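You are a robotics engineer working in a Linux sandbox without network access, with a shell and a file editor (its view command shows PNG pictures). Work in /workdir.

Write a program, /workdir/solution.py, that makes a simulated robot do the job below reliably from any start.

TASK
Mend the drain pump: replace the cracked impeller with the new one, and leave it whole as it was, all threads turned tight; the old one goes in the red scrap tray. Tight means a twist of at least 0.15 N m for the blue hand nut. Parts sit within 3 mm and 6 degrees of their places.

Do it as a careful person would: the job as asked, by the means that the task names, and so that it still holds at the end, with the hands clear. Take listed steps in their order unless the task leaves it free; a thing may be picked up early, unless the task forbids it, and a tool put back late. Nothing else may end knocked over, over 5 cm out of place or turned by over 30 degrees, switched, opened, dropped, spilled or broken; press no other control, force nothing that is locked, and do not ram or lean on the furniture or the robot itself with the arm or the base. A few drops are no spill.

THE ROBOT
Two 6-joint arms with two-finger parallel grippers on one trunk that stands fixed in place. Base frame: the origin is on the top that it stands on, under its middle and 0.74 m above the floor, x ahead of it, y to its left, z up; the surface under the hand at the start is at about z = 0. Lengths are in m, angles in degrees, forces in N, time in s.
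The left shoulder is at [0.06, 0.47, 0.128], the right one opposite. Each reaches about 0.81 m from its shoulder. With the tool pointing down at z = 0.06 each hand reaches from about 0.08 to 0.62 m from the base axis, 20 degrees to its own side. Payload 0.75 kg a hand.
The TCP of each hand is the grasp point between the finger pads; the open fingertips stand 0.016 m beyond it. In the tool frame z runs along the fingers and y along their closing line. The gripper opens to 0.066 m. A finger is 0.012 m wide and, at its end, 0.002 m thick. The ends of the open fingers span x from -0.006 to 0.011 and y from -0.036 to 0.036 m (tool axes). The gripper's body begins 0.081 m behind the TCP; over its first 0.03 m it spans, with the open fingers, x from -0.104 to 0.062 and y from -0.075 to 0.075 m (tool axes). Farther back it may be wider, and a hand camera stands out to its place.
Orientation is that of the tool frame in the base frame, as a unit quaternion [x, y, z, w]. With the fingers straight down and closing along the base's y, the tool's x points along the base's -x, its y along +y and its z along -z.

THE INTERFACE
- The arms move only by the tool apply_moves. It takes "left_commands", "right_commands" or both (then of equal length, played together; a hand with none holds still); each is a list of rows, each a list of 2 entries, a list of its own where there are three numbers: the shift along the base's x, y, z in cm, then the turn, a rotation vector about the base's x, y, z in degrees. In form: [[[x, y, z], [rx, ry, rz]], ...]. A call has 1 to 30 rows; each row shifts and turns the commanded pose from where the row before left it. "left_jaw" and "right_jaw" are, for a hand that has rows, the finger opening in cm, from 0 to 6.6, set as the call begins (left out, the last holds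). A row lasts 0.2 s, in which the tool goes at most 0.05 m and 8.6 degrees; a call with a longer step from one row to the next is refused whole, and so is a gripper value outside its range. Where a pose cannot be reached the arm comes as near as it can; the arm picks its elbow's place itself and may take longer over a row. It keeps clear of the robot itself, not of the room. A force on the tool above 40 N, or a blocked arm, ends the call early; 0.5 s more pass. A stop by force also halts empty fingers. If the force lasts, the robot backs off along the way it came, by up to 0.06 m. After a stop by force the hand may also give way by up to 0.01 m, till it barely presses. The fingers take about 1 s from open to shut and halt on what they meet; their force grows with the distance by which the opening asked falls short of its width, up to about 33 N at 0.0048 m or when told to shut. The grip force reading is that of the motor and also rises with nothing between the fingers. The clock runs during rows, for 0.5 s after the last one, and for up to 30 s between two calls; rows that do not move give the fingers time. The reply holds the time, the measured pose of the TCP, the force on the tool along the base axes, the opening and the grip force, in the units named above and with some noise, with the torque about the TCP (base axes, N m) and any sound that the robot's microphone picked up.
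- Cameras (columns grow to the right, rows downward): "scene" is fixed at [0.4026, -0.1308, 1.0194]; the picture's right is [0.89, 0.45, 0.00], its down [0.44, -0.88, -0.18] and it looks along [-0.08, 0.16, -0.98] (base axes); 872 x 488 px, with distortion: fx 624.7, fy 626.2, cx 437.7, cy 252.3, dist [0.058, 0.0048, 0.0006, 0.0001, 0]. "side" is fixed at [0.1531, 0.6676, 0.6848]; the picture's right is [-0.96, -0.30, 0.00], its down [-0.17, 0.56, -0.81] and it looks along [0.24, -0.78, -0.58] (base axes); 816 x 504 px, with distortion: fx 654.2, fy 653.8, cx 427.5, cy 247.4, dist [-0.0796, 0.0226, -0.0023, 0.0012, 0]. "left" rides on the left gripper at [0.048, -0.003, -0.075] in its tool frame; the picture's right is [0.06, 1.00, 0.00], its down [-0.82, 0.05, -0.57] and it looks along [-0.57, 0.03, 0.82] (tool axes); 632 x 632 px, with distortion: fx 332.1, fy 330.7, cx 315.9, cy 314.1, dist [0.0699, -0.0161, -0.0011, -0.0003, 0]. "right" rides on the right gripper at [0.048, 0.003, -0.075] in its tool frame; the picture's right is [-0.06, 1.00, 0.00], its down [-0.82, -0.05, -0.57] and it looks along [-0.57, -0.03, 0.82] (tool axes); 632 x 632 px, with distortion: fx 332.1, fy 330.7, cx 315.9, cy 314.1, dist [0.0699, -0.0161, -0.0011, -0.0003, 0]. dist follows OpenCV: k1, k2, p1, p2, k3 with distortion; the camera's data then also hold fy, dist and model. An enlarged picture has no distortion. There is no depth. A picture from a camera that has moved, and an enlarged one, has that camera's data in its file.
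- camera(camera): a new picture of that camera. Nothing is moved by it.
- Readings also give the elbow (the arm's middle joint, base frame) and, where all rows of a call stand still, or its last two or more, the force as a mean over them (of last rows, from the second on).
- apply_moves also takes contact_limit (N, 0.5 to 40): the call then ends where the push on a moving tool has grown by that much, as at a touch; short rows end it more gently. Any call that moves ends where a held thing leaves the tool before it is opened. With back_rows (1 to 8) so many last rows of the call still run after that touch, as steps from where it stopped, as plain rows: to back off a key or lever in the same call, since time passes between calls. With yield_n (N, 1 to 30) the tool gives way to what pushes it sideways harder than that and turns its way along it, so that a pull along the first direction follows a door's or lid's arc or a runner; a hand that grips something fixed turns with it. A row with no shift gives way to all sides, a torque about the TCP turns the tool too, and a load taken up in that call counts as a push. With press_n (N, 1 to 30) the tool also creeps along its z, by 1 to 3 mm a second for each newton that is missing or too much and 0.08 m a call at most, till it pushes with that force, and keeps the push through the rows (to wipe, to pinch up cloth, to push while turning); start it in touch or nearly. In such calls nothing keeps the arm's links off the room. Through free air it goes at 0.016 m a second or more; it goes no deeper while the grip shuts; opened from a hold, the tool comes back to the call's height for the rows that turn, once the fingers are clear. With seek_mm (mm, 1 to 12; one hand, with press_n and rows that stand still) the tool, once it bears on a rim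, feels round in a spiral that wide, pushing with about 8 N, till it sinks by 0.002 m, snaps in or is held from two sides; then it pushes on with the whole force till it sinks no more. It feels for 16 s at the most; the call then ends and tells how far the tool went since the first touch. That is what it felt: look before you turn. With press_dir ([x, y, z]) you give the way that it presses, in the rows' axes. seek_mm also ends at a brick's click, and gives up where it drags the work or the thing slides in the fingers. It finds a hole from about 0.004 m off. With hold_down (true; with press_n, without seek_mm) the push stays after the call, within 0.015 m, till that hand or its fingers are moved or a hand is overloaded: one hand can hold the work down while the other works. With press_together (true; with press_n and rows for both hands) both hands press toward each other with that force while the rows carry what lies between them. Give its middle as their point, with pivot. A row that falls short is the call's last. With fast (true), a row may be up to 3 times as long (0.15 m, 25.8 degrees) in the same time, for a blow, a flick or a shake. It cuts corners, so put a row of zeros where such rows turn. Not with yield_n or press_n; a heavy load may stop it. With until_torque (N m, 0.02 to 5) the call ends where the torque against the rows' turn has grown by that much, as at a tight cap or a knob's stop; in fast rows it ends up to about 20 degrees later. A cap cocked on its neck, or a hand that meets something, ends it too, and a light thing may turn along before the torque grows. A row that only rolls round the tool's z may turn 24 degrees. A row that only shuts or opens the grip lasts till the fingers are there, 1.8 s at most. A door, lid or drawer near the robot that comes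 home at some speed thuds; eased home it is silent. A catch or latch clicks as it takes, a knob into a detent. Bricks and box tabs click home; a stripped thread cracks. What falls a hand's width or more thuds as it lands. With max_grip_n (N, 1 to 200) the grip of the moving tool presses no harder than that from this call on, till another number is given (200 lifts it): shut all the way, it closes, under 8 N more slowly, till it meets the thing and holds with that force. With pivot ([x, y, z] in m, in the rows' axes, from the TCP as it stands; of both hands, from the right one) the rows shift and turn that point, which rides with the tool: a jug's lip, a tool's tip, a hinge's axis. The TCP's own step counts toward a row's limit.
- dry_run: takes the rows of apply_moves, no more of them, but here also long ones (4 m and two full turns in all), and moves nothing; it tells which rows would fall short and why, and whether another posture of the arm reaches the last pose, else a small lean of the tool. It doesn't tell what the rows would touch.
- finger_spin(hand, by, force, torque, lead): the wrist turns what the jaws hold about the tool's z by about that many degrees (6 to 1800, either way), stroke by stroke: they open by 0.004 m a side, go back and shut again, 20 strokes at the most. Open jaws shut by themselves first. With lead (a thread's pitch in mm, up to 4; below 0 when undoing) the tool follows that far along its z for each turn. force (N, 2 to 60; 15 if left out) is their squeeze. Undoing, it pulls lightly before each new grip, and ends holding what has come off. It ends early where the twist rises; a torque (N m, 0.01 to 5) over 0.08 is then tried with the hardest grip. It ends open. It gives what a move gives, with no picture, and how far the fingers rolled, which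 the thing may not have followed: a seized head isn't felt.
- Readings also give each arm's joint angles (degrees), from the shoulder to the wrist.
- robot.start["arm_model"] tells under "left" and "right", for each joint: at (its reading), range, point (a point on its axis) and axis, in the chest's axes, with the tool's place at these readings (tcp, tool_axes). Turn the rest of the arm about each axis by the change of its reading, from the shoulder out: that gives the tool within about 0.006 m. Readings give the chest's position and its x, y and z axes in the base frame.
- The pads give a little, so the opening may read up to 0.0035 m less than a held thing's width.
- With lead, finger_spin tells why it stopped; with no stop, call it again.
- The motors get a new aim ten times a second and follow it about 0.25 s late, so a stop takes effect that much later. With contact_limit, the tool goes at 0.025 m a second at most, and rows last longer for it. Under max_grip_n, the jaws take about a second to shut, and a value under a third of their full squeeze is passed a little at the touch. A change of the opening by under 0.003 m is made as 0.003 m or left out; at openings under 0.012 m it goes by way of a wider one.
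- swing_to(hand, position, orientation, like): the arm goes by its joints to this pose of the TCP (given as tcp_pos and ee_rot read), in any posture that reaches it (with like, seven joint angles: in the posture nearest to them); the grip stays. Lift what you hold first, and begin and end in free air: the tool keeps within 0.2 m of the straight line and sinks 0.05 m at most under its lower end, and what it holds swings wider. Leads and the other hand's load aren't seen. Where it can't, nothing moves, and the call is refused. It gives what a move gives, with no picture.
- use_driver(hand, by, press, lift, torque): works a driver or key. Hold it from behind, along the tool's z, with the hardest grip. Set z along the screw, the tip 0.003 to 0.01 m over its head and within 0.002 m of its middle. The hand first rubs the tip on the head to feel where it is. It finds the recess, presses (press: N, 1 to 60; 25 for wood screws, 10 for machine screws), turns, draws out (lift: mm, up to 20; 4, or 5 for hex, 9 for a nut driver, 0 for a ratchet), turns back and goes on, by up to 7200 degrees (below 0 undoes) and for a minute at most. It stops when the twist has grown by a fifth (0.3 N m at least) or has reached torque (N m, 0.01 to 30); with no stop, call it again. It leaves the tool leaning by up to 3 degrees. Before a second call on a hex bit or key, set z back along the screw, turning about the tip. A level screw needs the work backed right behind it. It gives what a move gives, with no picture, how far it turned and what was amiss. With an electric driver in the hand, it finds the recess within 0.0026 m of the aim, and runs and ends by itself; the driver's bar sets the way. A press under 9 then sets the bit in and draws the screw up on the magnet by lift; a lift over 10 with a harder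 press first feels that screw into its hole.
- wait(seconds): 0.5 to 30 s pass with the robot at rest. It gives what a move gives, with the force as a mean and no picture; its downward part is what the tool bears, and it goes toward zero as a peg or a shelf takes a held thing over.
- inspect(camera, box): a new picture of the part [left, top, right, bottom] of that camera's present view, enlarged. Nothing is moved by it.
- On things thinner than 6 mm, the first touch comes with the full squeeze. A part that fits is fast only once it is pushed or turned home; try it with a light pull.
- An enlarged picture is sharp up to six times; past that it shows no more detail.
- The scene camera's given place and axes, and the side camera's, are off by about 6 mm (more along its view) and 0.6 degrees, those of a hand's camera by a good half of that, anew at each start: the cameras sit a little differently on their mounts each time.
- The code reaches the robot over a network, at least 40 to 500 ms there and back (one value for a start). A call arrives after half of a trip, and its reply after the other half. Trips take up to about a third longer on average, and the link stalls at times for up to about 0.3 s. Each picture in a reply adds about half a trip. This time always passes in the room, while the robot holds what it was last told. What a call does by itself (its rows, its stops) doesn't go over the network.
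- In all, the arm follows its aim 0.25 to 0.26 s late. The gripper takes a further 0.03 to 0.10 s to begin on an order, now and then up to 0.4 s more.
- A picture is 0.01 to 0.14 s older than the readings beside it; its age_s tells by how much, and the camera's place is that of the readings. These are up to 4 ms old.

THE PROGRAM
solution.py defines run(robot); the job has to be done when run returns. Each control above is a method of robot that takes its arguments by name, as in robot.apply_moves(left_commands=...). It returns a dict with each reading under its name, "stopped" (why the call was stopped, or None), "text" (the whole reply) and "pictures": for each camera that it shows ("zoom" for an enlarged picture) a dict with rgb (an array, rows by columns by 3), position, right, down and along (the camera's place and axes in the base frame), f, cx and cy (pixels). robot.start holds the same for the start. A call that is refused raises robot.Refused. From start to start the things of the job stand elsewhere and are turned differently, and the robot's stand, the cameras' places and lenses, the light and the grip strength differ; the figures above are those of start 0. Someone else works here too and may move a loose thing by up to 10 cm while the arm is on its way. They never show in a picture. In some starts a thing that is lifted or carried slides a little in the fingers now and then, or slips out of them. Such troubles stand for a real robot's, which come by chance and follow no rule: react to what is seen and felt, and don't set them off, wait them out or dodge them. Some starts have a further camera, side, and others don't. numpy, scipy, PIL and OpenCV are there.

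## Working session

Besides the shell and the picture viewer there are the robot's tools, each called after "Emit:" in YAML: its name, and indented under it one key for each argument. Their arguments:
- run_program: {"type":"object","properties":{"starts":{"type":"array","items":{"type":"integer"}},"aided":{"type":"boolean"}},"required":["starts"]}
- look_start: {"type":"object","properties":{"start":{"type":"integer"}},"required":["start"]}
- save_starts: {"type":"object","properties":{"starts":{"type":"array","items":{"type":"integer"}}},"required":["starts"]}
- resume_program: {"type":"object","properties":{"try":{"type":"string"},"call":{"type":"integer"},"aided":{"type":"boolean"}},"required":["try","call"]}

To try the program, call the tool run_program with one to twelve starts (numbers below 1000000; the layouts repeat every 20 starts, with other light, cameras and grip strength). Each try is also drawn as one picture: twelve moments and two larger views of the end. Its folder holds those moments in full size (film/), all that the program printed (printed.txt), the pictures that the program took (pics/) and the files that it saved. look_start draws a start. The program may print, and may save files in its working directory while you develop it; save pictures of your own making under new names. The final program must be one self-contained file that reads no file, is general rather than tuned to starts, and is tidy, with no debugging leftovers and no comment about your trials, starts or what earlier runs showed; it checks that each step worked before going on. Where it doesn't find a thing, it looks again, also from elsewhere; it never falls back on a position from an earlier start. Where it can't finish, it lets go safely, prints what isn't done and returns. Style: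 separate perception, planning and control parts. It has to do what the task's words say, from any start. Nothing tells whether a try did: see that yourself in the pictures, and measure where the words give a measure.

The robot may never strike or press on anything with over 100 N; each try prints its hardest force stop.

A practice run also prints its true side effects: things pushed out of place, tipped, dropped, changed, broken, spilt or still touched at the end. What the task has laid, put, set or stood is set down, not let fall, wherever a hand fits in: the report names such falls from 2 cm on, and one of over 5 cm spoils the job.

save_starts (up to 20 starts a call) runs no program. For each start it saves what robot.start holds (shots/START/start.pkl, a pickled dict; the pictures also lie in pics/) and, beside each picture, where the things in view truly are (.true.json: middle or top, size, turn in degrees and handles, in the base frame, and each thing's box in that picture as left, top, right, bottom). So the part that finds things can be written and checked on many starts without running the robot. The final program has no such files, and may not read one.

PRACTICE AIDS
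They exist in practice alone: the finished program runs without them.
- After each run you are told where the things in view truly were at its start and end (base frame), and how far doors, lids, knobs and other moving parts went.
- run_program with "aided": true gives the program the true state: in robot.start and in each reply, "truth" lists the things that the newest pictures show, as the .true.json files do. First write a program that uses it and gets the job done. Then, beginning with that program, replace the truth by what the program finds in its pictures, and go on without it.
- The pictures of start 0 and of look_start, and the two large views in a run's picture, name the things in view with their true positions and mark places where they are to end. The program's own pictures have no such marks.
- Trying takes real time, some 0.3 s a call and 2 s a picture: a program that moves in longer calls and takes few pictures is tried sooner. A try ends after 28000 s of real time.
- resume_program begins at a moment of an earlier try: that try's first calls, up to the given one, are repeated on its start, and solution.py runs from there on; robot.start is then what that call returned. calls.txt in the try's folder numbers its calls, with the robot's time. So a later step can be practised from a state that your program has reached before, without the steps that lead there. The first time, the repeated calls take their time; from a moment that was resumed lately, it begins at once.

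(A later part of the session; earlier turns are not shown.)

Emit:
run_program:
  starts: [20,21,22,23,26,27,28,31,34,35,38,39]
  aided: true

```text
start 20: the program ran to its end; ended at 480 s after 345 calls; force stops 0; side effects: none; picture: runs/026_start20/film.png
truly, at the start (base frame, m): new impeller middle [0.47, -0.011, 0.014], turned -56.0 degrees; fluff sieve middle [0.33, 0.05, 0.103], turned -90.0 degrees; pump cover middle [0.33, 0.05, 0.121], turned -90.0 degrees; blue hand nut middle [0.33, 0.116, 0.113], turned -90.0 degrees; blue hand nut middle [0.33, -0.016, 0.113], turned -90.0 degrees; red scrap tray top [0.441, -0.142, 0.003], turned -90.0 degrees; red scrap tray middle [0.441, -0.142, 0.018], turned -90.0 degrees; leaflet middle [0.687, 0.11, 0.133], turned -84.0 degrees
truly, at the end (base frame, m): new impeller middle [0.47, -0.011, 0.014], turned -56.0 degrees; fluff sieve middle [0.398, 0.238, 0.015], turned -90.0 degrees; pump cover middle [0.136, 0.095, 0.027], turned -90.0 degrees; blue hand nut middle [0.259, 0.235, 0.013], turned -97.0 degrees; blue hand nut middle [0.281, -0.142, 0.013], turned 143.0 degrees; cracked impeller middle [0.442, -0.15, 0.018], turned -154.0 degrees; red scrap tray top [0.441, -0.142, 0.003], turned -90.0 degrees; red scrap tray middle [0.441, -0.142, 0.018], turned -90.0 degrees; leaflet middle [0.687, 0.11, 0.133], turned -84.0 degrees
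316 Setback: no hand can take the new impeller to its place.
320 Setback: no hand can take the new impeller to its place.
324 Setback: no hand can take the new impeller to its place.
328 Setback: no hand can take the new impeller to its place.
332 Setback: no hand can take the new impeller to its place.
336 Setback: no hand can take the new impeller to its place.
340 Setback: no hand can take the new impeller to its place.
344 Setback: no hand can take the new impeller to its place.
345 FAILED at step 6

start 21: the program ran to its end; ended at 747 s after 520 calls; force stops 2, the hardest at 50 N; side effects: none; picture: runs/026_start21/film.png
truly, at the start (base frame, m): new impeller middle [0.227, -0.075, 0.014], turned 140.0 degrees; fluff sieve middle [0.33, 0.05, 0.103], turned -90.0 degrees; pump cover middle [0.33, 0.05, 0.121], turned -90.0 degrees; blue hand nut middle [0.33, 0.116, 0.113], turned -90.0 degrees; blue hand nut middle [0.33, -0.016, 0.113], turned -90.0 degrees; red scrap tray top [0.417, -0.151, 0.003], turned 41.0 degrees; red scrap tray middle [0.417, -0.151, 0.018], turned 41.0 degrees
truly, at the end (base frame, m): new impeller middle [0.227, -0.075, 0.014], turned 140.0 degrees; fluff sieve middle [0.104, 0.1, 0.015], turned -91.0 degrees; pump cover middle [0.204, 0.205, 0.027], turned -90.0 degrees; blue hand nut middle [0.383, 0.241, 0.013], turned -107.0 degrees; blue hand nut middle [0.12, -0.015, 0.013], turned 142.0 degrees; cracked impeller middle [0.331, 0.05, 0.092], turned 22.0 degrees; red scrap tray top [0.417, -0.151, 0.003], turned 41.0 degrees; red scrap tray middle [0.417, -0.151, 0.018], turned 41.0 degrees; leaflet middle [0.657, -0.02, 0.133], turned -83.0 degrees
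221 Setback: the left hand was held up (stopped in row 1 (left hand): the force on the tool passed its limit at 42 N (the readings are
297 Setback: the right hand was held up (stopped in row 3 (right hand): the force on the tool passed its limit at 50 N (the readings a
333 Setback: the cracked impeller is nowhere to be seen.
364 Setback: the cracked impeller is nowhere to be seen.
395 Setback: the cracked impeller is nowhere to be seen.
426 Setback: the cracked impeller is nowhere to be seen.
457 Setback: the cracked impeller is nowhere to be seen.
488 Setback: the cracked impeller is nowhere to be seen.
519 Setback: the cracked impeller is nowhere to be seen.
520 FAILED at step 5

start 22: the program ran to its end; ended at 484 s after 359 calls; force stops 1, the hardest at 40 N; side effects: none; picture: runs/026_start22/film.png
truly, at the start (base frame, m): new impeller middle [0.097, -0.111, 0.014], turned 160.0 degrees; fluff sieve middle [0.28, 0.05, 0.103], turned -90.0 degrees; pump cover middle [0.28, 0.05, 0.121], turned -90.0 degrees; blue hand nut middle [0.28, 0.116, 0.113], turned -90.0 degrees; blue hand nut middle [0.28, -0.016, 0.113], turned -90.0 degrees; red scrap tray top [0.28, -0.29, 0.003], turned -90.0 degrees; red scrap tray middle [0.28, -0.29, 0.018], turned -90.0 degrees; leaflet middle [0.66, 0.093, 0.133], turned -88.0 degrees
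truly, at the end (base frame, m): new impeller middle [0.097, -0.111, 0.014], turned 160.0 degrees; fluff sieve middle [0.203, 0.237, 0.015], turned -92.0 degrees; pump cover middle [0.421, 0.198, 0.027], turned -91.0 degrees; blue hand nut middle [0.102, 0.136, 0.013], turned -91.0 degrees; blue hand nut middle [0.321, -0.14, 0.013], turned 144.0 degrees; cracked impeller middle [0.283, -0.283, 0.018], turned -89.0 degrees; red scrap tray top [0.28, -0.29, 0.003], turned -90.0 degrees; red scrap tray middle [0.28, -0.29, 0.018], turned -90.0 degrees
292 Setback: the right hand was held up (stopped in row 1 (right hand): the force on the tool passed its limit at 40 N (the readings a
330 Setback: no hand can take the new impeller to its place.
334 Setback: no hand can take the new impeller to its place.
338 Setback: no hand can take the new impeller to its place.
342 Setback: no hand can take the new impeller to its place.
346 Setback: no hand can take the new impeller to its place.
350 Setback: no hand can take the new impeller to its place.
354 Setback: no hand can take the new impeller to its place.
358 Setback: no hand can take the new impeller to its place.
359 FAILED at step 6

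start 23: the program ran to its end; ended at 943 s after 757 calls; force stops 3, the hardest at 54 N; side effects: none; picture: runs/026_start23/film.png
truly, at the start (base frame, m): new impeller middle [0.179, 0.103, 0.014], turned 162.0 degrees; fluff sieve middle [0.28, 0.1, 0.103], turned -90.0 degrees; pump cover middle [0.28, 0.1, 0.121], turned -90.0 degrees; blue hand nut middle [0.28, 0.166, 0.113], turned -90.0 degrees; blue hand nut middle [0.28, 0.034, 0.113], turned -90.0 degrees; red scrap tray top [0.232, -0.122, 0.003], turned 74.0 degrees; red scrap tray middle [0.232, -0.122, 0.018], turned 74.0 degrees; leaflet middle [0.611, 0.158, 0.133], turned -102.0 degrees
truly, at the end (base frame, m): new impeller middle [0.281, 0.1, 0.092], turned 153.0 degrees; fluff sieve middle [0.28, 0.1, 0.103], turned -90.0 degrees; pump cover middle [0.28, 0.1, 0.121], turned -90.0 degrees; blue hand nut middle [0.28, 0.166, 0.113], turned -130.0 degrees; blue hand nut middle [0.28, 0.034, 0.113], turned -102.0 degrees; cracked impeller middle [0.228, -0.125, 0.018], turned -135.0 degrees; red scrap tray top [0.232, -0.122, 0.003], turned 74.0 degrees
227 Setback: the left hand was held up (stopped in row 1 (left hand): the force on the tool passed its limit at 40 N (the readings are
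240 Setback: the left hand was held up (stopped in row 1 (left hand): the force on the tool passed its limit at 54 N (the readings are
253 Setback: the left hand was held up (stopped in row 1 (left hand): the force on the tool passed its limit at 48 N (the readings are
329 Setback: something is in the way of the cracked impeller.
757 DONE

start 26: the program ran to its end; ended at 443 s after 322 calls; force stops 0; side effects: none; picture: runs/026_start26/film.png
truly, at the start (base frame, m): new impeller middle [0.237, -0.052, 0.014], turned 159.0 degrees; fluff sieve middle [0.33, 0.0, 0.103], turned -90.0 degrees; pump cover middle [0.33, 0.0, 0.121], turned -90.0 degrees; blue hand nut middle [0.33, 0.066, 0.113], turned -90.0 degrees; blue hand nut middle [0.33, -0.066, 0.113], turned -90.0 degrees; red scrap tray top [0.439, -0.184, 0.003], turned -97.0 degrees; red scrap tray middle [0.439, -0.184, 0.018], turned -97.0 degrees
truly, at the end (base frame, m): new impeller middle [0.237, -0.052, 0.014], turned 159.0 degrees; fluff sieve middle [0.26, -0.294, 0.015], turned -90.0 degrees; pump cover middle [0.113, -0.152, 0.027], turned -91.0 degrees; blue hand nut middle [0.255, 0.185, 0.013], turned -94.0 degrees; blue hand nut middle [0.237, -0.172, 0.013], turned 143.0 degrees; cracked impeller middle [0.439, -0.186, 0.018], turned -97.0 degrees; red scrap tray top [0.439, -0.184, 0.003], turned -97.0 degrees; red scrap tray middle [0.439, -0.184, 0.018], turned -97.0 degrees; leaflet middle [0.677, 0.112, 0.133], turned -88.0 degrees
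293 Setback: no hand can take the new impeller to its place.
297 Setback: no hand can take the new impeller to its place.
301 Setback: no hand can take the new impeller to its place.
305 Setback: no hand can take the new impeller to its place.
309 Setback: no hand can take the new impeller to its place.
313 Setback: no hand can take the new impeller to its place.
317 Setback: no hand can take the new impeller to its place.
321 Setback: no hand can take the new impeller to its place.
322 FAILED at step 6

start 27: the program ran to its end; ended at 411 s after 333 calls; force stops 0; side effects: none; picture: runs/026_start27/film.png
truly, at the start (base frame, m): new impeller middle [0.409, 0.072, 0.014], turned -115.0 degrees; fluff sieve middle [0.28, 0.1, 0.103], turned -90.0 degrees; pump cover middle [0.28, 0.1, 0.121], turned -90.0 degrees; blue hand nut middle [0.28, 0.166, 0.113], turned -90.0 degrees; blue hand nut middle [0.28, 0.034, 0.113], turned -90.0 degrees; red scrap tray top [0.28, -0.24, 0.003], turned -90.0 degrees; red scrap tray middle [0.28, -0.24, 0.018], turned -90.0 degrees; leaflet middle [0.596, 0.177, 0.133], turned -95.0 degrees
truly, at the end (base frame, m): new impeller middle [0.409, 0.072, 0.014], turned -115.0 degrees; fluff sieve middle [0.114, 0.11, 0.015], turned -91.0 degrees; pump cover middle [0.266, 0.315, 0.027], turned -90.0 degrees; blue hand nut middle [0.134, 0.229, 0.013], turned -86.0 degrees; blue hand nut middle [0.404, 0.245, 0.013], turned -73.0 degrees; cracked impeller middle [0.286, -0.248, 0.018], turned -159.0 degrees; red scrap tray top [0.28, -0.24, 0.003], turned -90.0 degrees; red scrap tray middle [0.28, -0.24, 0.018], turned -90.0 degrees
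304 Setback: no hand can take the new impeller to its place.
308 Setback: no hand can take the new impeller to its place.
312 Setback: no hand can take the new impeller to its place.
316 Setback: no hand can take the new impeller to its place.
320 Setback: no hand can take the new impeller to its place.
324 Setback: no hand can take the new impeller to its place.
328 Setback: no hand can take the new impeller to its place.
332 Setback: no hand can take the new impeller to its place.
333 FAILED at step 6

start 28: the program ran to its end; ended at 484 s after 429 calls; force stops 7, the hardest at 56 N; side effects: none; picture: runs/026_start28/film.png
truly, at the start (base frame, m): new impeller middle [0.1, 0.106, 0.014], turned -21.0 degrees; fluff sieve middle [0.23, 0.1, 0.103], turned -90.0 degrees; pump cover middle [0.23, 0.1, 0.121], turned -90.0 degrees; blue hand nut middle [0.23, 0.166, 0.113], turned -90.0 degrees; blue hand nut middle [0.23, 0.034, 0.113], turned -90.0 degrees; red scrap tray top [0.23, -0.24, 0.003], turned -90.0 degrees; leaflet middle [0.48, 0.2, 0.133], turned -104.0 degrees; red scrap tray middle [0.23, -0.24, 0.018], turned -90.0 degrees
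truly, at the end (base frame, m): new impeller middle [0.1, 0.106, 0.014], turned -21.0 degrees; fluff sieve middle [0.104, 0.015, 0.015], turned -90.0 degrees; pump cover middle [0.318, 0.438, 0.027], turned -92.0 degrees; blue hand nut middle [0.265, 0.297, 0.013], turned -73.0 degrees; blue hand nut middle [0.104, 0.22, 0.013], turned -74.0 degrees; cracked impeller middle [0.234, -0.253, 0.018], turned -158.0 degrees; red scrap tray top [0.23, -0.24, 0.003], turned -90.0 degrees; red scrap tray middle [0.23, -0.24, 0.018], turned -90.0 degrees; leaflet middle [0.48, 0.2, 0.133], turned -104.0 degrees
202 Setback: the left hand was held up (stopped in row 1 (left hand): the force on the tool passed its limit at 56 N (the readings are
216 Setback: the left hand was held up (stopped in row 1 (left hand): the force on the tool passed its limit at 49 N (the readings are
230 Setback: the left hand was held up (stopped in row 1 (left hand): the force on the tool passed its limit at 46 N (the readings are
243 Setback: the left hand was held up (stopped in row 1 (left hand): the force on the tool passed its limit at 42 N (the readings are
257 Setback: the left hand was held up (stopped in row 1 (left hand): the force on the tool passed its limit at 48 N (the readings are
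269 Setback: the left hand was held up (stopped in row 1 (left hand): the force on the tool passed its limit at 40 N (the readings are
281 Setback: the left hand was held up (stopped in row 1 (left hand): the force on the tool passed its limit at 48 N (the readings are
400 Setback: no hand can take the new impeller to its place.
404 Setback: no hand can take the new impeller to its place.
408 Setback: no hand can take the new impeller to its place.
412 Setback: no hand can take the new impeller to its place.
416 Setback: no hand can take the new impeller to its place.
420 Setback: no hand can take the new impeller to its place.
424 Setback: no hand can take the new impeller to its place.
428 Setback: no hand can take the new impeller to its place.
429 FAILED at step 6

start 31: the program ran to its end; ended at 915 s after 641 calls; force stops 0; side effects: none; picture: runs/026_start31/film.png
truly, at the start (base frame, m): new impeller middle [0.155, 0.133, 0.014], turned 165.0 degrees; fluff sieve middle [0.28, 0.1, 0.103], turned -90.0 degrees; pump cover middle [0.28, 0.1, 0.121], turned -90.0 degrees; blue hand nut middle [0.28, 0.166, 0.113], turned -90.0 degrees; blue hand nut middle [0.28, 0.034, 0.113], turned -90.0 degrees; red scrap tray top [0.28, -0.24, 0.003], turned -90.0 degrees; red scrap tray middle [0.28, -0.24, 0.018], turned -90.0 degrees; leaflet middle [0.62, -0.031, 0.133], turned -79.0 degrees
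truly, at the end (base frame, m): new impeller middle [0.281, 0.1, 0.092], turned 151.0 degrees; fluff sieve middle [0.28, 0.1, 0.103], turned -90.0 degrees; pump cover middle [0.28, 0.099, 0.121], turned -90.0 degrees; blue hand nut middle [0.28, 0.166, 0.113], turned -126.0 degrees; blue hand nut middle [0.28, 0.034, 0.113], turned -99.0 degrees; cracked impeller middle [0.28, -0.237, 0.018], turned -152.0 degrees; red scrap tray top [0.28, -0.24, 0.003], turned -90.0 degrees; red scrap tray middle [0.28, -0.24, 0.018], turned -90.0 degrees
641 DONE

start 34: the program ran to its end; ended at 478 s after 358 calls; force stops 1, the hardest at 47 N; side effects: none; picture: runs/026_start34/film.png
truly, at the start (base frame, m): new impeller middle [0.152, -0.047, 0.014], turned -173.0 degrees; fluff sieve middle [0.18, 0.1, 0.103], turned -90.0 degrees; pump cover middle [0.18, 0.1, 0.121], turned -90.0 degrees; blue hand nut middle [0.18, 0.166, 0.113], turned -90.0 degrees; blue hand nut middle [0.18, 0.034, 0.113], turned -90.0 degrees; red scrap tray top [0.18, -0.24, 0.003], turned -90.0 degrees; leaflet middle [0.512, 0.081, 0.133], turned -78.0 degrees; red scrap tray middle [0.18, -0.24, 0.018], turned -90.0 degrees
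truly, at the end (base frame, m): new impeller middle [0.152, -0.047, 0.014], turned -173.0 degrees; fluff sieve middle [0.321, 0.371, 0.015], turned -90.0 degrees; pump cover middle [0.444, 0.44, 0.027], turned -91.0 degrees; blue hand nut middle [0.281, 0.274, 0.013], turned -93.0 degrees; blue hand nut middle [0.299, 0.173, 0.013], turned -58.0 degrees; cracked impeller middle [0.183, -0.237, 0.018], turned -158.0 degrees; red scrap tray top [0.18, -0.24, 0.003], turned -90.0 degrees; red scrap tray middle [0.18, -0.24, 0.018], turned -90.0 degrees
274 Setback: the left hand was held up (stopped in row 1 (left hand): the force on the tool passed its limit at 47 N (the readings are
329 Setback: no hand can take the new impeller to its place.
333 Setback: no hand can take the new impeller to its place.
337 Setback: no hand can take the new impeller to its place.
341 Setback: no hand can take the new impeller to its place.
345 Setback: no hand can take the new impeller to its place.
349 Setback: no hand can take the new impeller to its place.
353 Setback: no hand can take the new impeller to its place.
357 Setback: no hand can take the new impeller to its place.
358 FAILED at step 6

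start 35: the program ran to its end; ended at 1037 s after 680 calls; force stops 0; side effects: none; picture: runs/026_start35/film.png
truly, at the start (base frame, m): new impeller middle [0.322, -0.166, 0.014], turned -58.0 degrees; fluff sieve middle [0.33, 0.05, 0.103], turned -90.0 degrees; pump cover middle [0.33, 0.05, 0.121], turned -90.0 degrees; blue hand nut middle [0.33, 0.116, 0.113], turned -90.0 degrees; blue hand nut middle [0.33, -0.016, 0.113], turned -90.0 degrees; red scrap tray top [0.33, -0.29, 0.003], turned -90.0 degrees; red scrap tray middle [0.33, -0.29, 0.018], turned -90.0 degrees; leaflet middle [0.617, 0.112, 0.133], turned -110.0 degrees
truly, at the end (base frame, m): new impeller middle [0.33, 0.05, 0.092], turned -28.0 degrees; fluff sieve middle [0.33, 0.049, 0.103], turned -90.0 degrees; pump cover middle [0.33, 0.051, 0.121], turned -90.0 degrees; blue hand nut middle [0.33, 0.116, 0.113], turned -130.0 degrees; blue hand nut middle [0.33, -0.016, 0.113], turned 111.0 degrees; cracked impeller middle [0.329, -0.29, 0.018], turned -151.0 degrees; red scrap tray top [0.33, -0.29, 0.003], turned -90.0 degrees; red scrap tray middle [0.33, -0.29, 0.018], turned -90.0 degrees
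680 DONE

start 38: the program ran to its end; ended at 502 s after 329 calls; force stops 0; side effects: none; picture: runs/026_start38/film.png
truly, at the start (base frame, m): new impeller middle [0.431, 0.03, 0.014], turned -37.0 degrees; fluff sieve middle [0.33, 0.1, 0.103], turned -90.0 degrees; pump cover middle [0.33, 0.1, 0.121], turned -90.0 degrees; blue hand nut middle [0.33, 0.166, 0.113], turned -90.0 degrees; blue hand nut middle [0.33, 0.034, 0.113], turned -90.0 degrees; red scrap tray top [0.33, -0.111, 0.003], turned -6.0 degrees; red scrap tray middle [0.33, -0.111, 0.018], turned -6.0 degrees; leaflet middle [0.674, 0.188, 0.133], turned -76.0 degrees
truly, at the end (base frame, m): new impeller middle [0.431, 0.03, 0.014], turned -37.0 degrees; fluff sieve middle [0.443, 0.241, 0.015], turned -90.0 degrees; pump cover middle [0.144, 0.162, 0.027], turned -90.0 degrees; blue hand nut middle [0.244, 0.28, 0.013], turned -108.0 degrees; blue hand nut middle [0.341, 0.3, 0.013], turned -72.0 degrees; cracked impeller middle [0.333, -0.112, 0.018], turned -157.0 degrees; red scrap tray top [0.33, -0.111, 0.003], turned -6.0 degrees; red scrap tray middle [0.33, -0.111, 0.018], turned -6.0 degrees
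300 Setback: no hand can take the new impeller to its place.
304 Setback: no hand can take the new impeller to its place.
308 Setback: no hand can take the new impeller to its place.
312 Setback: no hand can take the new impeller to its place.
316 Setback: no hand can take the new impeller to its place.
320 Setback: no hand can take the new impeller to its place.
324 Setback: no hand can take the new impeller to its place.
328 Setback: no hand can take the new impeller to its place.
329 FAILED at step 6

start 39: the program ran to its end; ended at 895 s after 641 calls; force stops 0; side effects: none; picture: runs/026_start39/film.png
truly, at the start (base frame, m): new impeller middle [0.303, 0.23, 0.014], turned -94.0 degrees; fluff sieve middle [0.28, 0.1, 0.103], turned -90.0 degrees; pump cover middle [0.28, 0.1, 0.121], turned -90.0 degrees; blue hand nut middle [0.28, 0.166, 0.113], turned -90.0 degrees; blue hand nut middle [0.28, 0.034, 0.113], turned -90.0 degrees; red scrap tray top [0.28, -0.24, 0.003], turned -90.0 degrees; leaflet middle [0.513, 0.214, 0.133], turned -78.0 degrees; red scrap tray middle [0.28, -0.24, 0.018], turned -90.0 degrees
truly, at the end (base frame, m): new impeller middle [0.28, 0.1, 0.092], turned -96.0 degrees; fluff sieve middle [0.28, 0.1, 0.103], turned -90.0 degrees; pump cover middle [0.281, 0.1, 0.121], turned -90.0 degrees; blue hand nut middle [0.28, 0.166, 0.113], turned -119.0 degrees; blue hand nut middle [0.28, 0.034, 0.113], turned -104.0 degrees; cracked impeller middle [0.285, -0.24, 0.018], turned -148.0 degrees; red scrap tray top [0.28, -0.24, 0.003], turned -90.0 degrees; red scrap tray middle [0.28, -0.24, 0.018], turned -90.0 degrees; leaflet middle [0.513, 0.214, 0.133], turned -78.0 degrees
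641 DONE
```

```bash
cd /workdir; for k in 20 21 22 23 26 27 28 31 34 35 38 39; do echo -n "$k: "; awk '/> search_for/,/=== step 1/' runs/026_start$k/log.txt | grep 'search#' | grep IMPELLER | head -2 | cut -c14-140; done; grep -B22 -m1 '!!' runs/026_start28/log.txt | cut -c1-200
```

```text
20:    search#6 IMPELLER 1 q=0.79 n=33 d [-14.3  -3.5  27.2] [  6.7 138.4  26.3] at [451.7 -13.5  22.2]
21:    search#6 IMPELLER 1 q=0.59 n=44 d [-5.9  1.7 22.3] [ 29.6 133.5  17.4] at [216.1 -76.3  17.3]
       search#37 IMPELLER 1 q=0.00 n=0 d [0. 0. 0.] [0. 0. 0.] at [460.  64.  -5.]
22:    search#7 IMPELLER 1 q=0.61 n=45 d [ 1.3 -8.2 24.2] [-61.7 132.9  49.5] at [  95.3 -120.2   19.2]
23:    search#6 IMPELLER 1 q=0.94 n=229 d [ 4.  -0.8  5.5] [ 0.9 -0.5 12.9] at [176.  107.2   0.5]
26:    search#5 IMPELLER 1 q=0.73 n=41 d [-7.2  0.1 24.4] [ 34.4 131.6  14.9] at [230.8 -55.9  19.4]
27:    search#5 IMPELLER 1 q=0.70 n=41 d [-6.7 -0.6 21.7] [ 34.  132.2  15.1] at [393.3  63.4  16.7]
28:    search#6 IMPELLER 1 q=0.67 n=44 d [ 1.2  5.9 22. ] [ 85.6 111.5 -34.4] at [ 97.2 117.9  17. ]
31:    search#5 IMPELLER 1 q=0.95 n=230 d [ 5.2 -1.   5.2] [ 0.4 -0.8 14.7] at [153.2 135.    0.2]
34:    search#6 IMPELLER 1 q=0.57 n=44 d [-6.4 -1.  24.2] [ 29.  132.7 -12.5] at [143.6 -43.   19.2]
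35:    search#7 IMPELLER 1 q=0.94 n=232 d [ 4.1 -0.9  5.5] [ 0.1 -1.4 30.8] at [ 326.1 -160.9    0.5]
38:    search#4 IMPELLER 1 q=0.72 n=46 d [-5.4 -1.6 25. ] [ 42.  128.9  10.9] at [418.6  28.4  20. ]
39:    search#4 IMPELLER 1 q=0.96 n=229 d [ 1.6 -3.7  6.7] [ 0.   0.7 -5.5] at [305.6 232.3   1.7]
 171  239.9       roll -325 [226.8  36.2 128. ] lean[ 0.5 -0.2] yaw129 F [-2.2  3.2 -1. ] T [-0.17, -0.02, -0.02] w 42.6
 173  241.5       settle miss [-0.  -0.3  0.3] [0.1 0.  0.1]
 176  247.1       roll 323 [226.3  35.9 129.1] lean[ 0.4 -0.2] yaw92 F [-1.2  1.5 -3.3] T [-0.25, -0.15, -0.02] w 25.7
 177  247.9         step miss [-0.1  0.2 -4.5] z 129.6 F [  0.6  -2.1 -13.7]
 180  253.3       roll -324 [226.2  37.6 129.7] lean[0.3 0. ] yaw129 F [ 0.5  0.7 -0.4] T [0.05, 0.06, 0.01] w 42.6
 183  255.7       settle miss [ 0.7 -0.4  0.1] [-0.   0.1  0.2]
 186  261.3       roll 323 [226.4  35.4 131. ] lean[ 0.1 -0.5] yaw92 F [-1.3  3.6 -3.2] T [-0.2, -0.12, 0.01] w 25.7
 187  262.1         step miss [-0.4  0.  -0.3] z 135.7 F [-0.7 -0.4 -3.7]
 189  263.1     search#14 NUT 1 q=0.90 n=105 d [-0.2 -0.2 -1. ] [ 0.  -0.3  0. ] at [-0.5 -0.2 23. ]
 189  263.1   > set_down left w=25.7
 191  268.4     travel left [ 99.8 220.2  68. ] lean[-0.8  0. ] yaw0 miss [-0.6  1.3 -3.5] bias [-0.1 -0.7 -0.3  0.3  0.5 -0.3]
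 192  268.4     search#15 NUT 1 q=0.92 n=105 d [-0.2 -0.1  0.5] [-0.   0.1 -0.1] at [-0.7 -0.1 23.5]
 193  269.5       step miss [-0.4  1.1 -2. ] z 54.5 F [-0.8 -0.1  2.8]
 194  270.3       step miss [-0.2 -0.1 -1.8] z 46.7 F [-0.6 -1.9  2.6]
 195  271.1       step miss [-0.4  1.1 -1.3] z 39.2 F [ 0.1 -0.4  3.1]
 196  271.9       step miss [-0.2  0.6 -1.7] z 33.8 F [ 0.2 -0.5  2.2]
 197  272.7       step miss [-0.4  0.8 -1.7] z 28.1 F [ 0.4 -0.5  2.8]
 198  273.5       step miss [ 0.   0.1 -1.5] z 24.3 F [1.1 0.1 2.5]
 199  274.3       step miss [-0.1 -0.4  0.6] z 22.4 F [-1.1  1.8 14.4]
 200  275.1       step miss [ 0.  -0.9  3.6] z 21.4 F [-1.   3.8 19.9]
 201  275.9       step miss [ 0.6 -1.5  4.1] z 17.9 F [-0.6  4.9 21.4]
 202  277.1     STOP stopped in row 1 (left hand): the force on the tool passed its limit at 56 N (the readings are from after the stop); the commanded pose is now the measured one
 202  277.1 !! Setback: the left hand was held up (stopped in row 1 (left hand): the force on the tool passed its limit at 56 N (the readings are from after the stop); the commanded pose is now the me
```

```bash
cd /workdir; for k in 21 22 23 34; do echo "--- $k"; grep -B7 '!!' runs/026_start$k/log.txt | grep -v TRUTH | head -34| cut -c1-170 | sed 's/   */  /g'; done | grep -v 'nowhere\|no hand\|travel right \[ 290\|plan None\|> put_on\|> fetch\|> reach_for\|> free_hands' | head -90
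```

```text
--- 21
 215  301.6  step miss [ 0.1  0.7 -1.6] z 71.1 F [ 1.5 -0.5  2.6]
 216  302.4  step miss [-0.3  1.5 -1.2] z 64.3 F [ 1.  -0.1  0.9]
 217  303.2  step miss [ 0.  1.5 -2. ] z 58.3 F [ 0.9 -1.1  3. ]
 218  304.0  step miss [-0.1  1.5 -1.9] z 54.4 F [ 0.9 -0.6  2.8]
 219  304.8  step miss [0.2 0.9 1.3] z 53.6 F [-0.3  1.4 18.4]
 220  305.6  step miss [0.8 0.  4.4] z 52.7 F [-1.1  2.3 25.1]
 221  306.8  STOP stopped in row 1 (left hand): the force on the tool passed its limit at 42 N (the readings are from after the stop); the commanded pose is now the me
 221  306.8 !! Setback: the left hand was held up (stopped in row 1 (left hand): the force on the tool passed its limit at 42 N (the readings are from after the stop); th
--
 286  371.0  search#33 PUMP 2 q=0.83 n=819 d [-0.1  0.4  0.9] [ 0.2 -0.1  0.1] at [327.3  47.6  0.9]
 286  371.0  corr [-9.7 -1.2 -2.5] [2.9 1.9 0.5] -0.2 at [326.8  47.  112. ] lean[8.1 2.3] yaw15 
 292  376.0  settle miss [ 0.7  0.1 -2.3] [-0.1 -0.1 -0.3]
 296  379.1  search#34 IMPELLER 1 q=0.69 n=98 d [ 1.  -0.4  1.2] [ 0.2  2.9 -4. ] at [ 4.2 -0.4 25.5]
 296  379.1  search#35 IMPELLER 1 q=0.56 n=87 d [ 6.4 -0.6  8.7] [ 0.8 29.6 -3. ] at [ 1.  -0.6 28.5]
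 296  379.1  > set_down right w=14.7
 297  381.1  STOP stopped in row 3 (right hand): the force on the tool passed its limit at 50 N (the readings are from after the stop); the commanded pose is now the m
 297  381.1 !! Setback: the right hand was held up (stopped in row 3 (right hand): the force on the tool passed its limit at 50 N (the readings are from after the stop); 
--
 324  422.1  search#36 PUMP 1 q=0.90 n=747 d [-0.5 -3.3 -2.9] [-0.3  0.3 -0.2] at [326.9  43.9  -2.9]
 324  422.1  corr [-10.  0.7  -0. ] [ 3.2  1.6 -0. ] -0.9 at [286.2  5.2 191.4] lean[-0.  -0.4] yaw1 
 324  422.1  > look_from_near right w=42.3
 326  424.8  travel right [363.1 -16.3 150. ] lean[0. 0.] yaw0 miss [0.6 1.2 0.3] bias [-0.4 -1.9  2.1  0.6  0.4 -0.4]
 327  424.8  search#37 IMPELLER 1 q=0.00 n=0 d [0. 0. 0.] [0. 0. 0.] at [460.  64.  -5.]
 329  429.8  travel right [ 300. -230.  300.] lean[0. 0.] yaw90 miss [-0.6 -1.  0.4] bias [ 1.  -2.6  3.2 -2.4 -1.6  0.2]
 332  434.4  travel right [ 300. -150.  300.] lean[0. 0.] yaw-170 miss [-1.4  0.1  2. ] bias [-0.3 -5.2  6.6  0.4 -5.4 -0.3]
--
 345  452.7  travel left [170. 170. 300.] lean[0. 0.] yaw0 miss [-0.2 -0.3  2.6] bias [-0.3 -1.  0.7  0.4 -0.  0.2]
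 348  457.9  travel left [300. 230. 300.] lean[0. 0.] yaw-90 miss [0.3 0.7 2.5] bias [ 0.2 -1.8  1.4 -1.1 -1.4  0.1]
 351  462.5  travel left [300. 150. 300.] lean[0. 0.] yaw170 miss [-0.4 -1.3  3. ] bias [-0.5 -2.7  2.9  0.4 -2.6 -0.2]
 355  472.9  travel left [290.  470.1 300. ] lean[0. 0.] yaw0 miss [ 1.6  1.4 -5.2] bias [-0.2 -0.2  0.2 -0.8 -0.1  0.1]
 357  476.7  travel right [ 170. -170.  300.] lean[0. 0.] yaw0 miss [-0.6  0.6  3. ] bias [-0.3 -1.1  0.9  0.7  0.7 -0.4]
 360  482.0  travel right [ 300. -230.  300.] lean[0. 0.] yaw90 miss [-0.8 -1.  3.8] bias [ 0.8 -2.8  3.2 -2.4 -1.7  0. ]
 363  486.6  travel right [ 300. -150.  300.] lean[0. 0.] yaw-170 miss [-0.8  0.1  1.2] bias [-0.4 -5.4  6.9  0.4 -5.5 -0.2]
--- 22
 286  410.4  step miss [-0.1 -1.8 -1.6] z 38.1 F [0.6 1.4 3.3]
 287  411.3  step miss [-0.4 -1.1 -1.6] z 32.5 F [1.4 0.6 3.3]
 288  412.2  step miss [ 0.4 -0.1  0.9] z 31.0 F [-0.3 -0.2  8.5]
 289  413.3  step miss [1.6 0.6 4.4] z 30.5 F [-2.8 -1.5 15.5]
 290  414.2  step miss [3.1 1.7 8.2] z 30.3 F [-4.3 -3.3 35. ]
 290  414.2  > let_go
 292  416.0  STOP stopped in row 1 (right hand): the force on the tool passed its limit at 40 N (the readings are from after the stop); the commanded pose is now the
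 292  416.0 !! Setback: the right hand was held up (stopped in row 1 (right hand): the force on the tool passed its limit at 40 N (the readings are from after the stop); 
--
 326  454.8  > let_go
 330  457.9  search#38 IMPELLER 1 q=0.81 n=228 d [ 1.3  1.2 -0.4] [ 0.5 -1.1 -0. ] at [ 287.1 -280.5  5.5]
 330  457.9 === step 6
--- 23
 221  301.6  step miss [ 0.4  0.6 -2.1] z 76.1 F [0.1 0.  1.4]
 222  302.4  step miss [ 0.3  0.9 -2. ] z 68.2 F [ 0.6 -0.7  2.1]
 223  303.2  step miss [ 0.3  1.  -1.7] z 62.7 F [-0.6 -0.1  2.2]
 224  304.0  step miss [ 0.5  0.7 -1.7] z 57.0 F [ 0.8 -0.3  2.9]
 225  304.8  step miss [ 0.6  0.3 -1.1] z 53.6 F [ 0.2 -0.1  4.8]
 226  305.6  step miss [ 0.6 -0.3  2. ] z 52.7 F [ 0.1  3.3 22.5]
 227  306.7  STOP stopped in row 1 (left hand): the force on the tool passed its limit at 40 N (the readings are from after the stop); the commanded pose is now the me
 227  306.7 !! Setback: the left hand was held up (stopped in row 1 (left hand): the force on the tool passed its limit at 40 N (the readings are from after the stop); th
--
 234  312.8  step miss [-0.6  0.3 -0.1] z 72.0 F [0.  0.2 2.2]
 235  313.6  step miss [-0.2 -0.1  0.2] z 64.6 F [1.  0.1 2. ]
 236  314.4  step miss [-0.3  0.  -0.5] z 60.1 F [ 0.5 -0.3  3. ]
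 237  315.2  step miss [-0.8  0.3  0.1] z 56.7 F [ 0.2 -0.3  2.1]
 238  316.0  step miss [-0.7  0.3  1.1] z 53.7 F [-0.5 -1.1  6.9]
 239  316.8  step miss [-0.7 -0.4  4.3] z 52.9 F [-0.5  4.  27. ]
 240  317.9  STOP stopped in row 1 (left hand): the force on the tool passed its limit at 54 N (the readings are from after the stop); the commanded pose is now the me
 240  317.9 !! Setback: the left hand was held up (stopped in row 1 (left hand): the force on the tool passed its limit at 54 N (the readings are from after the stop); th
--
 247  324.0  step miss [ 0.6 -0.2  0.4] z 71.8 F [-0.2 -0.7  2.9]
 248  324.8  step miss [ 0.4 -0.  -0. ] z 64.6 F [-0.5 -0.1  2.7]
 249  325.6  step miss [ 0.7 -0.6  0.1] z 60.7 F [-0.4 -1.1  1.8]
 250  326.4  step miss [ 0.7 -1.4  2.3] z 58.9 F [ 1.  -0.3  2.2]
 251  327.2  step miss [ 0.3 -0.8  1.3] z 53.9 F [ 0.5 -1.7  9.2]
 252  328.0  step miss [ 0.4 -0.9  4.6] z 53.2 F [-0.3  3.9 24.5]
 253  329.2  STOP stopped in row 1 (left hand): the force on the tool passed its limit at 48 N (the readings are from after the stop); the commanded pose is now the me
 253  329.2 !! Setback: the left hand was held up (stopped in row 1 (left hand): the force on the tool passed its limit at 48 N (the readings are from after the stop); th
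--
 320  396.0  settle miss [ 0.2 -0.5 -0.4] [ 0.2 -0.1  0. ]
 324  399.4  search#38 IMPELLER 1 q=0.79 n=138 d [ 0.6  0.1 -1.2] [-0.1  3.4  1. ] at [ 6.8  0.1 25. ]
 324  399.4  > set_down left w=14.8
 326  404.1  travel left [ 228.7 -116.6  73.9] lean[ 13.3 -13.7] yaw-44 miss [-2.3  0.7 -4.9] bias [ 0.3 -2.5  1.4 -0.8 -0.8  0.3]
 327  404.1  search#39 IMPELLER 1 q=0.77 n=138 d [-0.6  0.1 -0.5] [-0.  -3.3  0.1] at [ 6.2  0.1 24.5]
 328  405.3  step miss [-1.2  2.2  4. ] z 65.0 F [-2.7 10.5 -1. ]
 329  406.1  step miss [-0.8  0.6  8.5] z 61.5 F [ 0.4 -1.6  1.8]
--- 34
 268  380.8  step miss [-0.8  0.5 -1.7] z 34.1 F [ 0.6  0.2 -4.6]
 269  381.7  step miss [-0.6  0.1 -3.2] z 26.9 F [0.7 0.2 1.9]
 270  382.6  step miss [-0.4 -0.1 -2.9] z 23.2 F [-2.7  2.3  8.8]
 271  383.5  step miss [ 1.6 -0.8  0.3] z 22.4 F [-0.1 -1.5 18.9]
 272  384.4  step miss [ 2.9 -1.  3.5] z 21.6 F [-4.4  0.8 21.8]
 273  385.4  step miss [ 3.6 -0.9  4.3] z 18.4 F [-3.5  2.5 25.2]
 274  386.6  STOP stopped in row 1 (left hand): the force on the tool passed its limit at 47 N (the readings are from after the stop); the commanded pose is now the me
```

```bash
cd /workdir; awk '/=== step 5/,/!!/' runs/026_start21/log.txt | cut -c1-220; grep -n -A3 '^29[3-7]' runs/026_start21/calls.txt | cut -c1-420 | head -12; awk '/=== step 5/,/=== step 6/' runs/026_start23/log.txt | cut -c1-200 | grep -v TRUTH | sed -n 5,50p
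```

```text
 273  354.4 === step 5
 273  354.4 > scrap cracked impeller
 273  354.4   > take_stock
 275  359.7     travel left [290.  470.1 300. ] lean[0. 0.] yaw0 miss [ 2.4  0.5 -1.4] bias [ 0.1 -0.5  0.1 -1.  -0.3  0. ]
 276  359.7   > fetch cracked impeller
 276  359.7     > reach_for cracked impeller
 276  359.7       plan ('right', '[326.3  46.9 104.9] lean[7.7 2.1] yaw15', '->', '[ 414.9 -153.9   29.9] lean[ 8.  -0.5] yaw-3')
 276  359.7       > align right w=42.7
 276  359.7         > look_from_near right w=42.7
 278  365.1           travel right [286.6   3.7 195. ] lean[0. 0.] yaw0 miss [ 0.7  0.6 -2.2] bias [-0.2 -2.   0.7  0.3 -0.1  0. ]
 279  365.1         search#31 PUMP 2 q=0.92 n=875 d [ 2.3 -0.9  0.7] [-0.1 -0.3 -0.8] at [329.7  46.3   0.7]
 279  365.1         corr [-10.1   0.8  -0.4] [3.1 1.6 0. ] -0.8 at [286.5   4.2 192.2] lean[0.1 0.2] yaw1 
 281  367.9       travel right [326.3  46.9 131.2] lean[7.7 2.1] yaw15 miss [-1.6 -1.4  2.6] bias [-0.2 -0.3 -2.1 -0.1  1.   0. ]
 283  368.9       search#32 PUMP 2 q=0.86 n=942 d [0.4 2.  1.2] [ 0.  -0.2  0.1] at [327.8  49.2   1.2]
 283  368.9       corr [-10.   -1.2  -1.6] [3.  1.8 0.5] -0.3 at [325.9  44.2 131.5] lean[7.9 2.9] yaw15 
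 284  370.1       settle miss [ 0.7 -0.9 -0.5] [ 0.6 -0.3 -0. ]
 286  371.0       search#33 PUMP 2 q=0.83 n=819 d [-0.1  0.4  0.9] [ 0.2 -0.1  0.1] at [327.3  47.6   0.9]
 286  371.0       corr [-9.7 -1.2 -2.5] [2.9 1.9 0.5] -0.2 at [326.8  47.  112. ] lean[8.1 2.3] yaw15 
 292  376.0       settle miss [ 0.7  0.1 -2.3] [-0.1 -0.1 -0.3]
 296  379.1     search#34 IMPELLER 1 q=0.69 n=98 d [ 1.  -0.4  1.2] [ 0.2  2.9 -4. ] at [ 4.2 -0.4 25.5]
 296  379.1     search#35 IMPELLER 1 q=0.56 n=87 d [ 6.4 -0.6  8.7] [ 0.8 29.6 -3. ] at [ 1.  -0.6 28.5]
 296  379.1   > set_down right w=14.7
 297  381.1     STOP stopped in row 3 (right hand): the force on the tool passed its limit at 50 N (the readings are from after the stop); the commanded pose is now the measured one
 297  381.1 !! Setback: the right hand was held up (stopped in row 3 (right hand): the force on the tool passed its limit at 50 N (the readings are from after the stop); the commanded pose is now the measured one).
293:293 376.9 s apply_moves
294:294 377.7 s apply_moves
295:295 379.1 s apply_moves
296:296 379.2 s inspect
297:297 381.1 s apply_moves
298-298 381.2 s inspect
299-299 382.0 s apply_moves
300-300 383.4 s apply_moves
 308  381.8   > fetch cracked impeller
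 308  381.8     > reach_for cracked impeller
 308  381.8       plan ('left', '[275.  101.5 104.7] lean[15.8 -0. ] yaw-0', '->', '[ 228.5 -116.4   29.7] lean[ 11.1 -11.3] yaw-46')
 310  386.8       travel left [275.  101.5 131. ] lean[15.8 -0. ] yaw-0 miss [ 0.6 -1.4  1.2] bias [ 0.4 -1.5  0.9 -0.5 -0.4  0.6]
 312  387.9       search#35 PUMP 2 q=0.78 n=959 d [-0.5  4.4 -1.8] [ 0.9 -0.   0.1] at [276.7 105.9  -1.8]
 312  387.9       corr [-0.3 -2.3  2.2] [ 0.4 -2.5  0.2] 2.2 at [276.   98.2 131.9] lean[16.1 -1. ] yaw-0 
 313  388.9       settle miss [ 0.2 -0.1  0.4] [-0.2 -0.2  0. ]
 315  389.8       search#36 PUMP 2 q=0.70 n=806 d [ 0.5  0.2 -0.5] [-0.  -0.1  0.2] at [277.7 101.7  -0.5]
 315  389.8       search#37 PUMP 2 q=0.71 n=805 d [-4.5  6.4  4. ] [2.9 3.  8.2] at [277.6 101.7  -0.5]
 315  389.8       corr [-0.7 -2.6  2.6] [ 0.4 -2.5  0.1] 2.4 at [273.4 102.2 105.4] lean[15.7  0. ] yaw-0 
 320  396.0       settle miss [ 0.2 -0.5 -0.4] [ 0.2 -0.1  0. ]
 324  399.4     search#38 IMPELLER 1 q=0.79 n=138 d [ 0.6  0.1 -1.2] [-0.1  3.4  1. ] at [ 6.8  0.1 25. ]
 324  399.4   > set_down left w=14.8
 326  404.1     travel left [ 228.7 -116.6   73.9] lean[ 13.3 -13.7] yaw-44 miss [-2.3  0.7 -4.9] bias [ 0.3 -2.5  1.4 -0.8 -0.8  0.3]
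 327  404.1     search#39 IMPELLER 1 q=0.77 n=138 d [-0.6  0.1 -0.5] [-0.  -3.3  0.1] at [ 6.2  0.1 24.5]
 328  405.3       step miss [-1.2  2.2  4. ] z 65.0 F [-2.7 10.5 -1. ]
 329  406.1       step miss [-0.8  0.6  8.5] z 61.5 F [ 0.4 -1.6  1.8]
 329  406.1 !! Setback: something is in the way of the cracked impeller.
 330  406.1 > free_hands
 330  406.1   > set_down left w=14.8
 332  411.1     travel left [399.4 160.6  70.3] lean[ 11.2 -11.3] yaw-45 miss [-0.1  1.1  2.6] bias [ 0.1 -1.4  0.5 -0.8 -0.6  0.6]
 333  411.1     search#40 IMPELLER 1 q=0.82 n=138 d [0.  0.  0.5] [-0.1  0.7  0. ] at [ 6.2  0.  25. ]
 334  412.3       step miss [0.  0.6 0.4] z 65.2 F [ 0.4 -0.6  1.5]
 335  413.1       step miss [-0.6  1.5  0.8] z 57.6 F [ 1.5 -0.9  1.9]
 336  413.9       step miss [-1.1  1.3  1.7] z 50.5 F [0.4 0.  2. ]
 337  414.8       step miss [-0.6  1.1  1.7] z 42.5 F [ 1.9 -1.4  2.3]
 338  415.6       step miss [-1.4  1.6  0.9] z 38.6 F [ 0.3 -0.3  1.6]
 339  416.4       step miss [-1.3  1.7 -0.5] z 34.1 F [-0.8  1.2  1.5]
 340  417.2       step miss [-1.1  1.4  0.2] z 30.8 F [ 0.3 -0.7  2.9]
 341  418.0       step miss [-0.4  0.3  3.4] z 30.0 F [-0.9  1.   6.5]
 342  418.8       step miss [ 1.2 -0.4  6.9] z 29.5 F [-1.6  0.7 13. ]
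 342  418.8     > let_go
 346  421.6     search#41 IMPELLER 1 q=0.76 n=223 d [-0.8 -1.7  2.1] [-0.6 -0.4 -0. ] at [400.5 157.9   6.1]
 346  421.6 > scrap cracked impeller
 346  421.6   > take_stock
 348  426.2     travel left [290.1 470.  300. ] lean[0. 0.] yaw0 miss [ 0.1  1.3 -2.4] bias [-0.1 -0.7  0.6 -0.8 -0.5 -0.1]
 349  426.2   > fetch cracked impeller
 349  426.2     > reach_for cracked impeller
 349  426.2       plan ('left', '[399.4 159.9  32.8] lean[  7.9 -13.7] yaw-60', '->', '[ 228.9 -116.1   29.7] lean[  8.  -13.6] yaw-60')
 349  426.2       > align left w=30.8
 349  426.2         > look_from_near left w=30.8
 351  431.0           travel left [257.2 101.5 195. ] lean[0. 0.] yaw0 miss [-0.9 -1.7 -0.5] bias [-0.  -1.4  0.3 -0.3 -0.2  0.1]
 352  431.0         search#42 PUMP 1 q=0.94 n=872 d [-1.3 -6.   3.3] [-0.9  0.2 -0.9] at [275.9  95.5   3.3]
 352  431.0         corr [-0.2  0.2 -0.7] [ 1.3 -2.7 -0. ] 1.3 at [256.8 102.6 191.2] lean[0.1 0.6] yaw1 
 354  435.5       travel left [399.4 159.9  77.8] lean[  7.9 -13.7] yaw-60 miss [-0.5  0.7  0.7] bias [ 0.1 -1.4  0.7 -0.6 -1.3  0.4]
 356  436.3       search#43 IMPELLER 1 q=0.82 n=226 d [ 1.7  2.6 -2.9] [-0.3 -0.9  0.6] at [402.2 160.6   3.2]
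```

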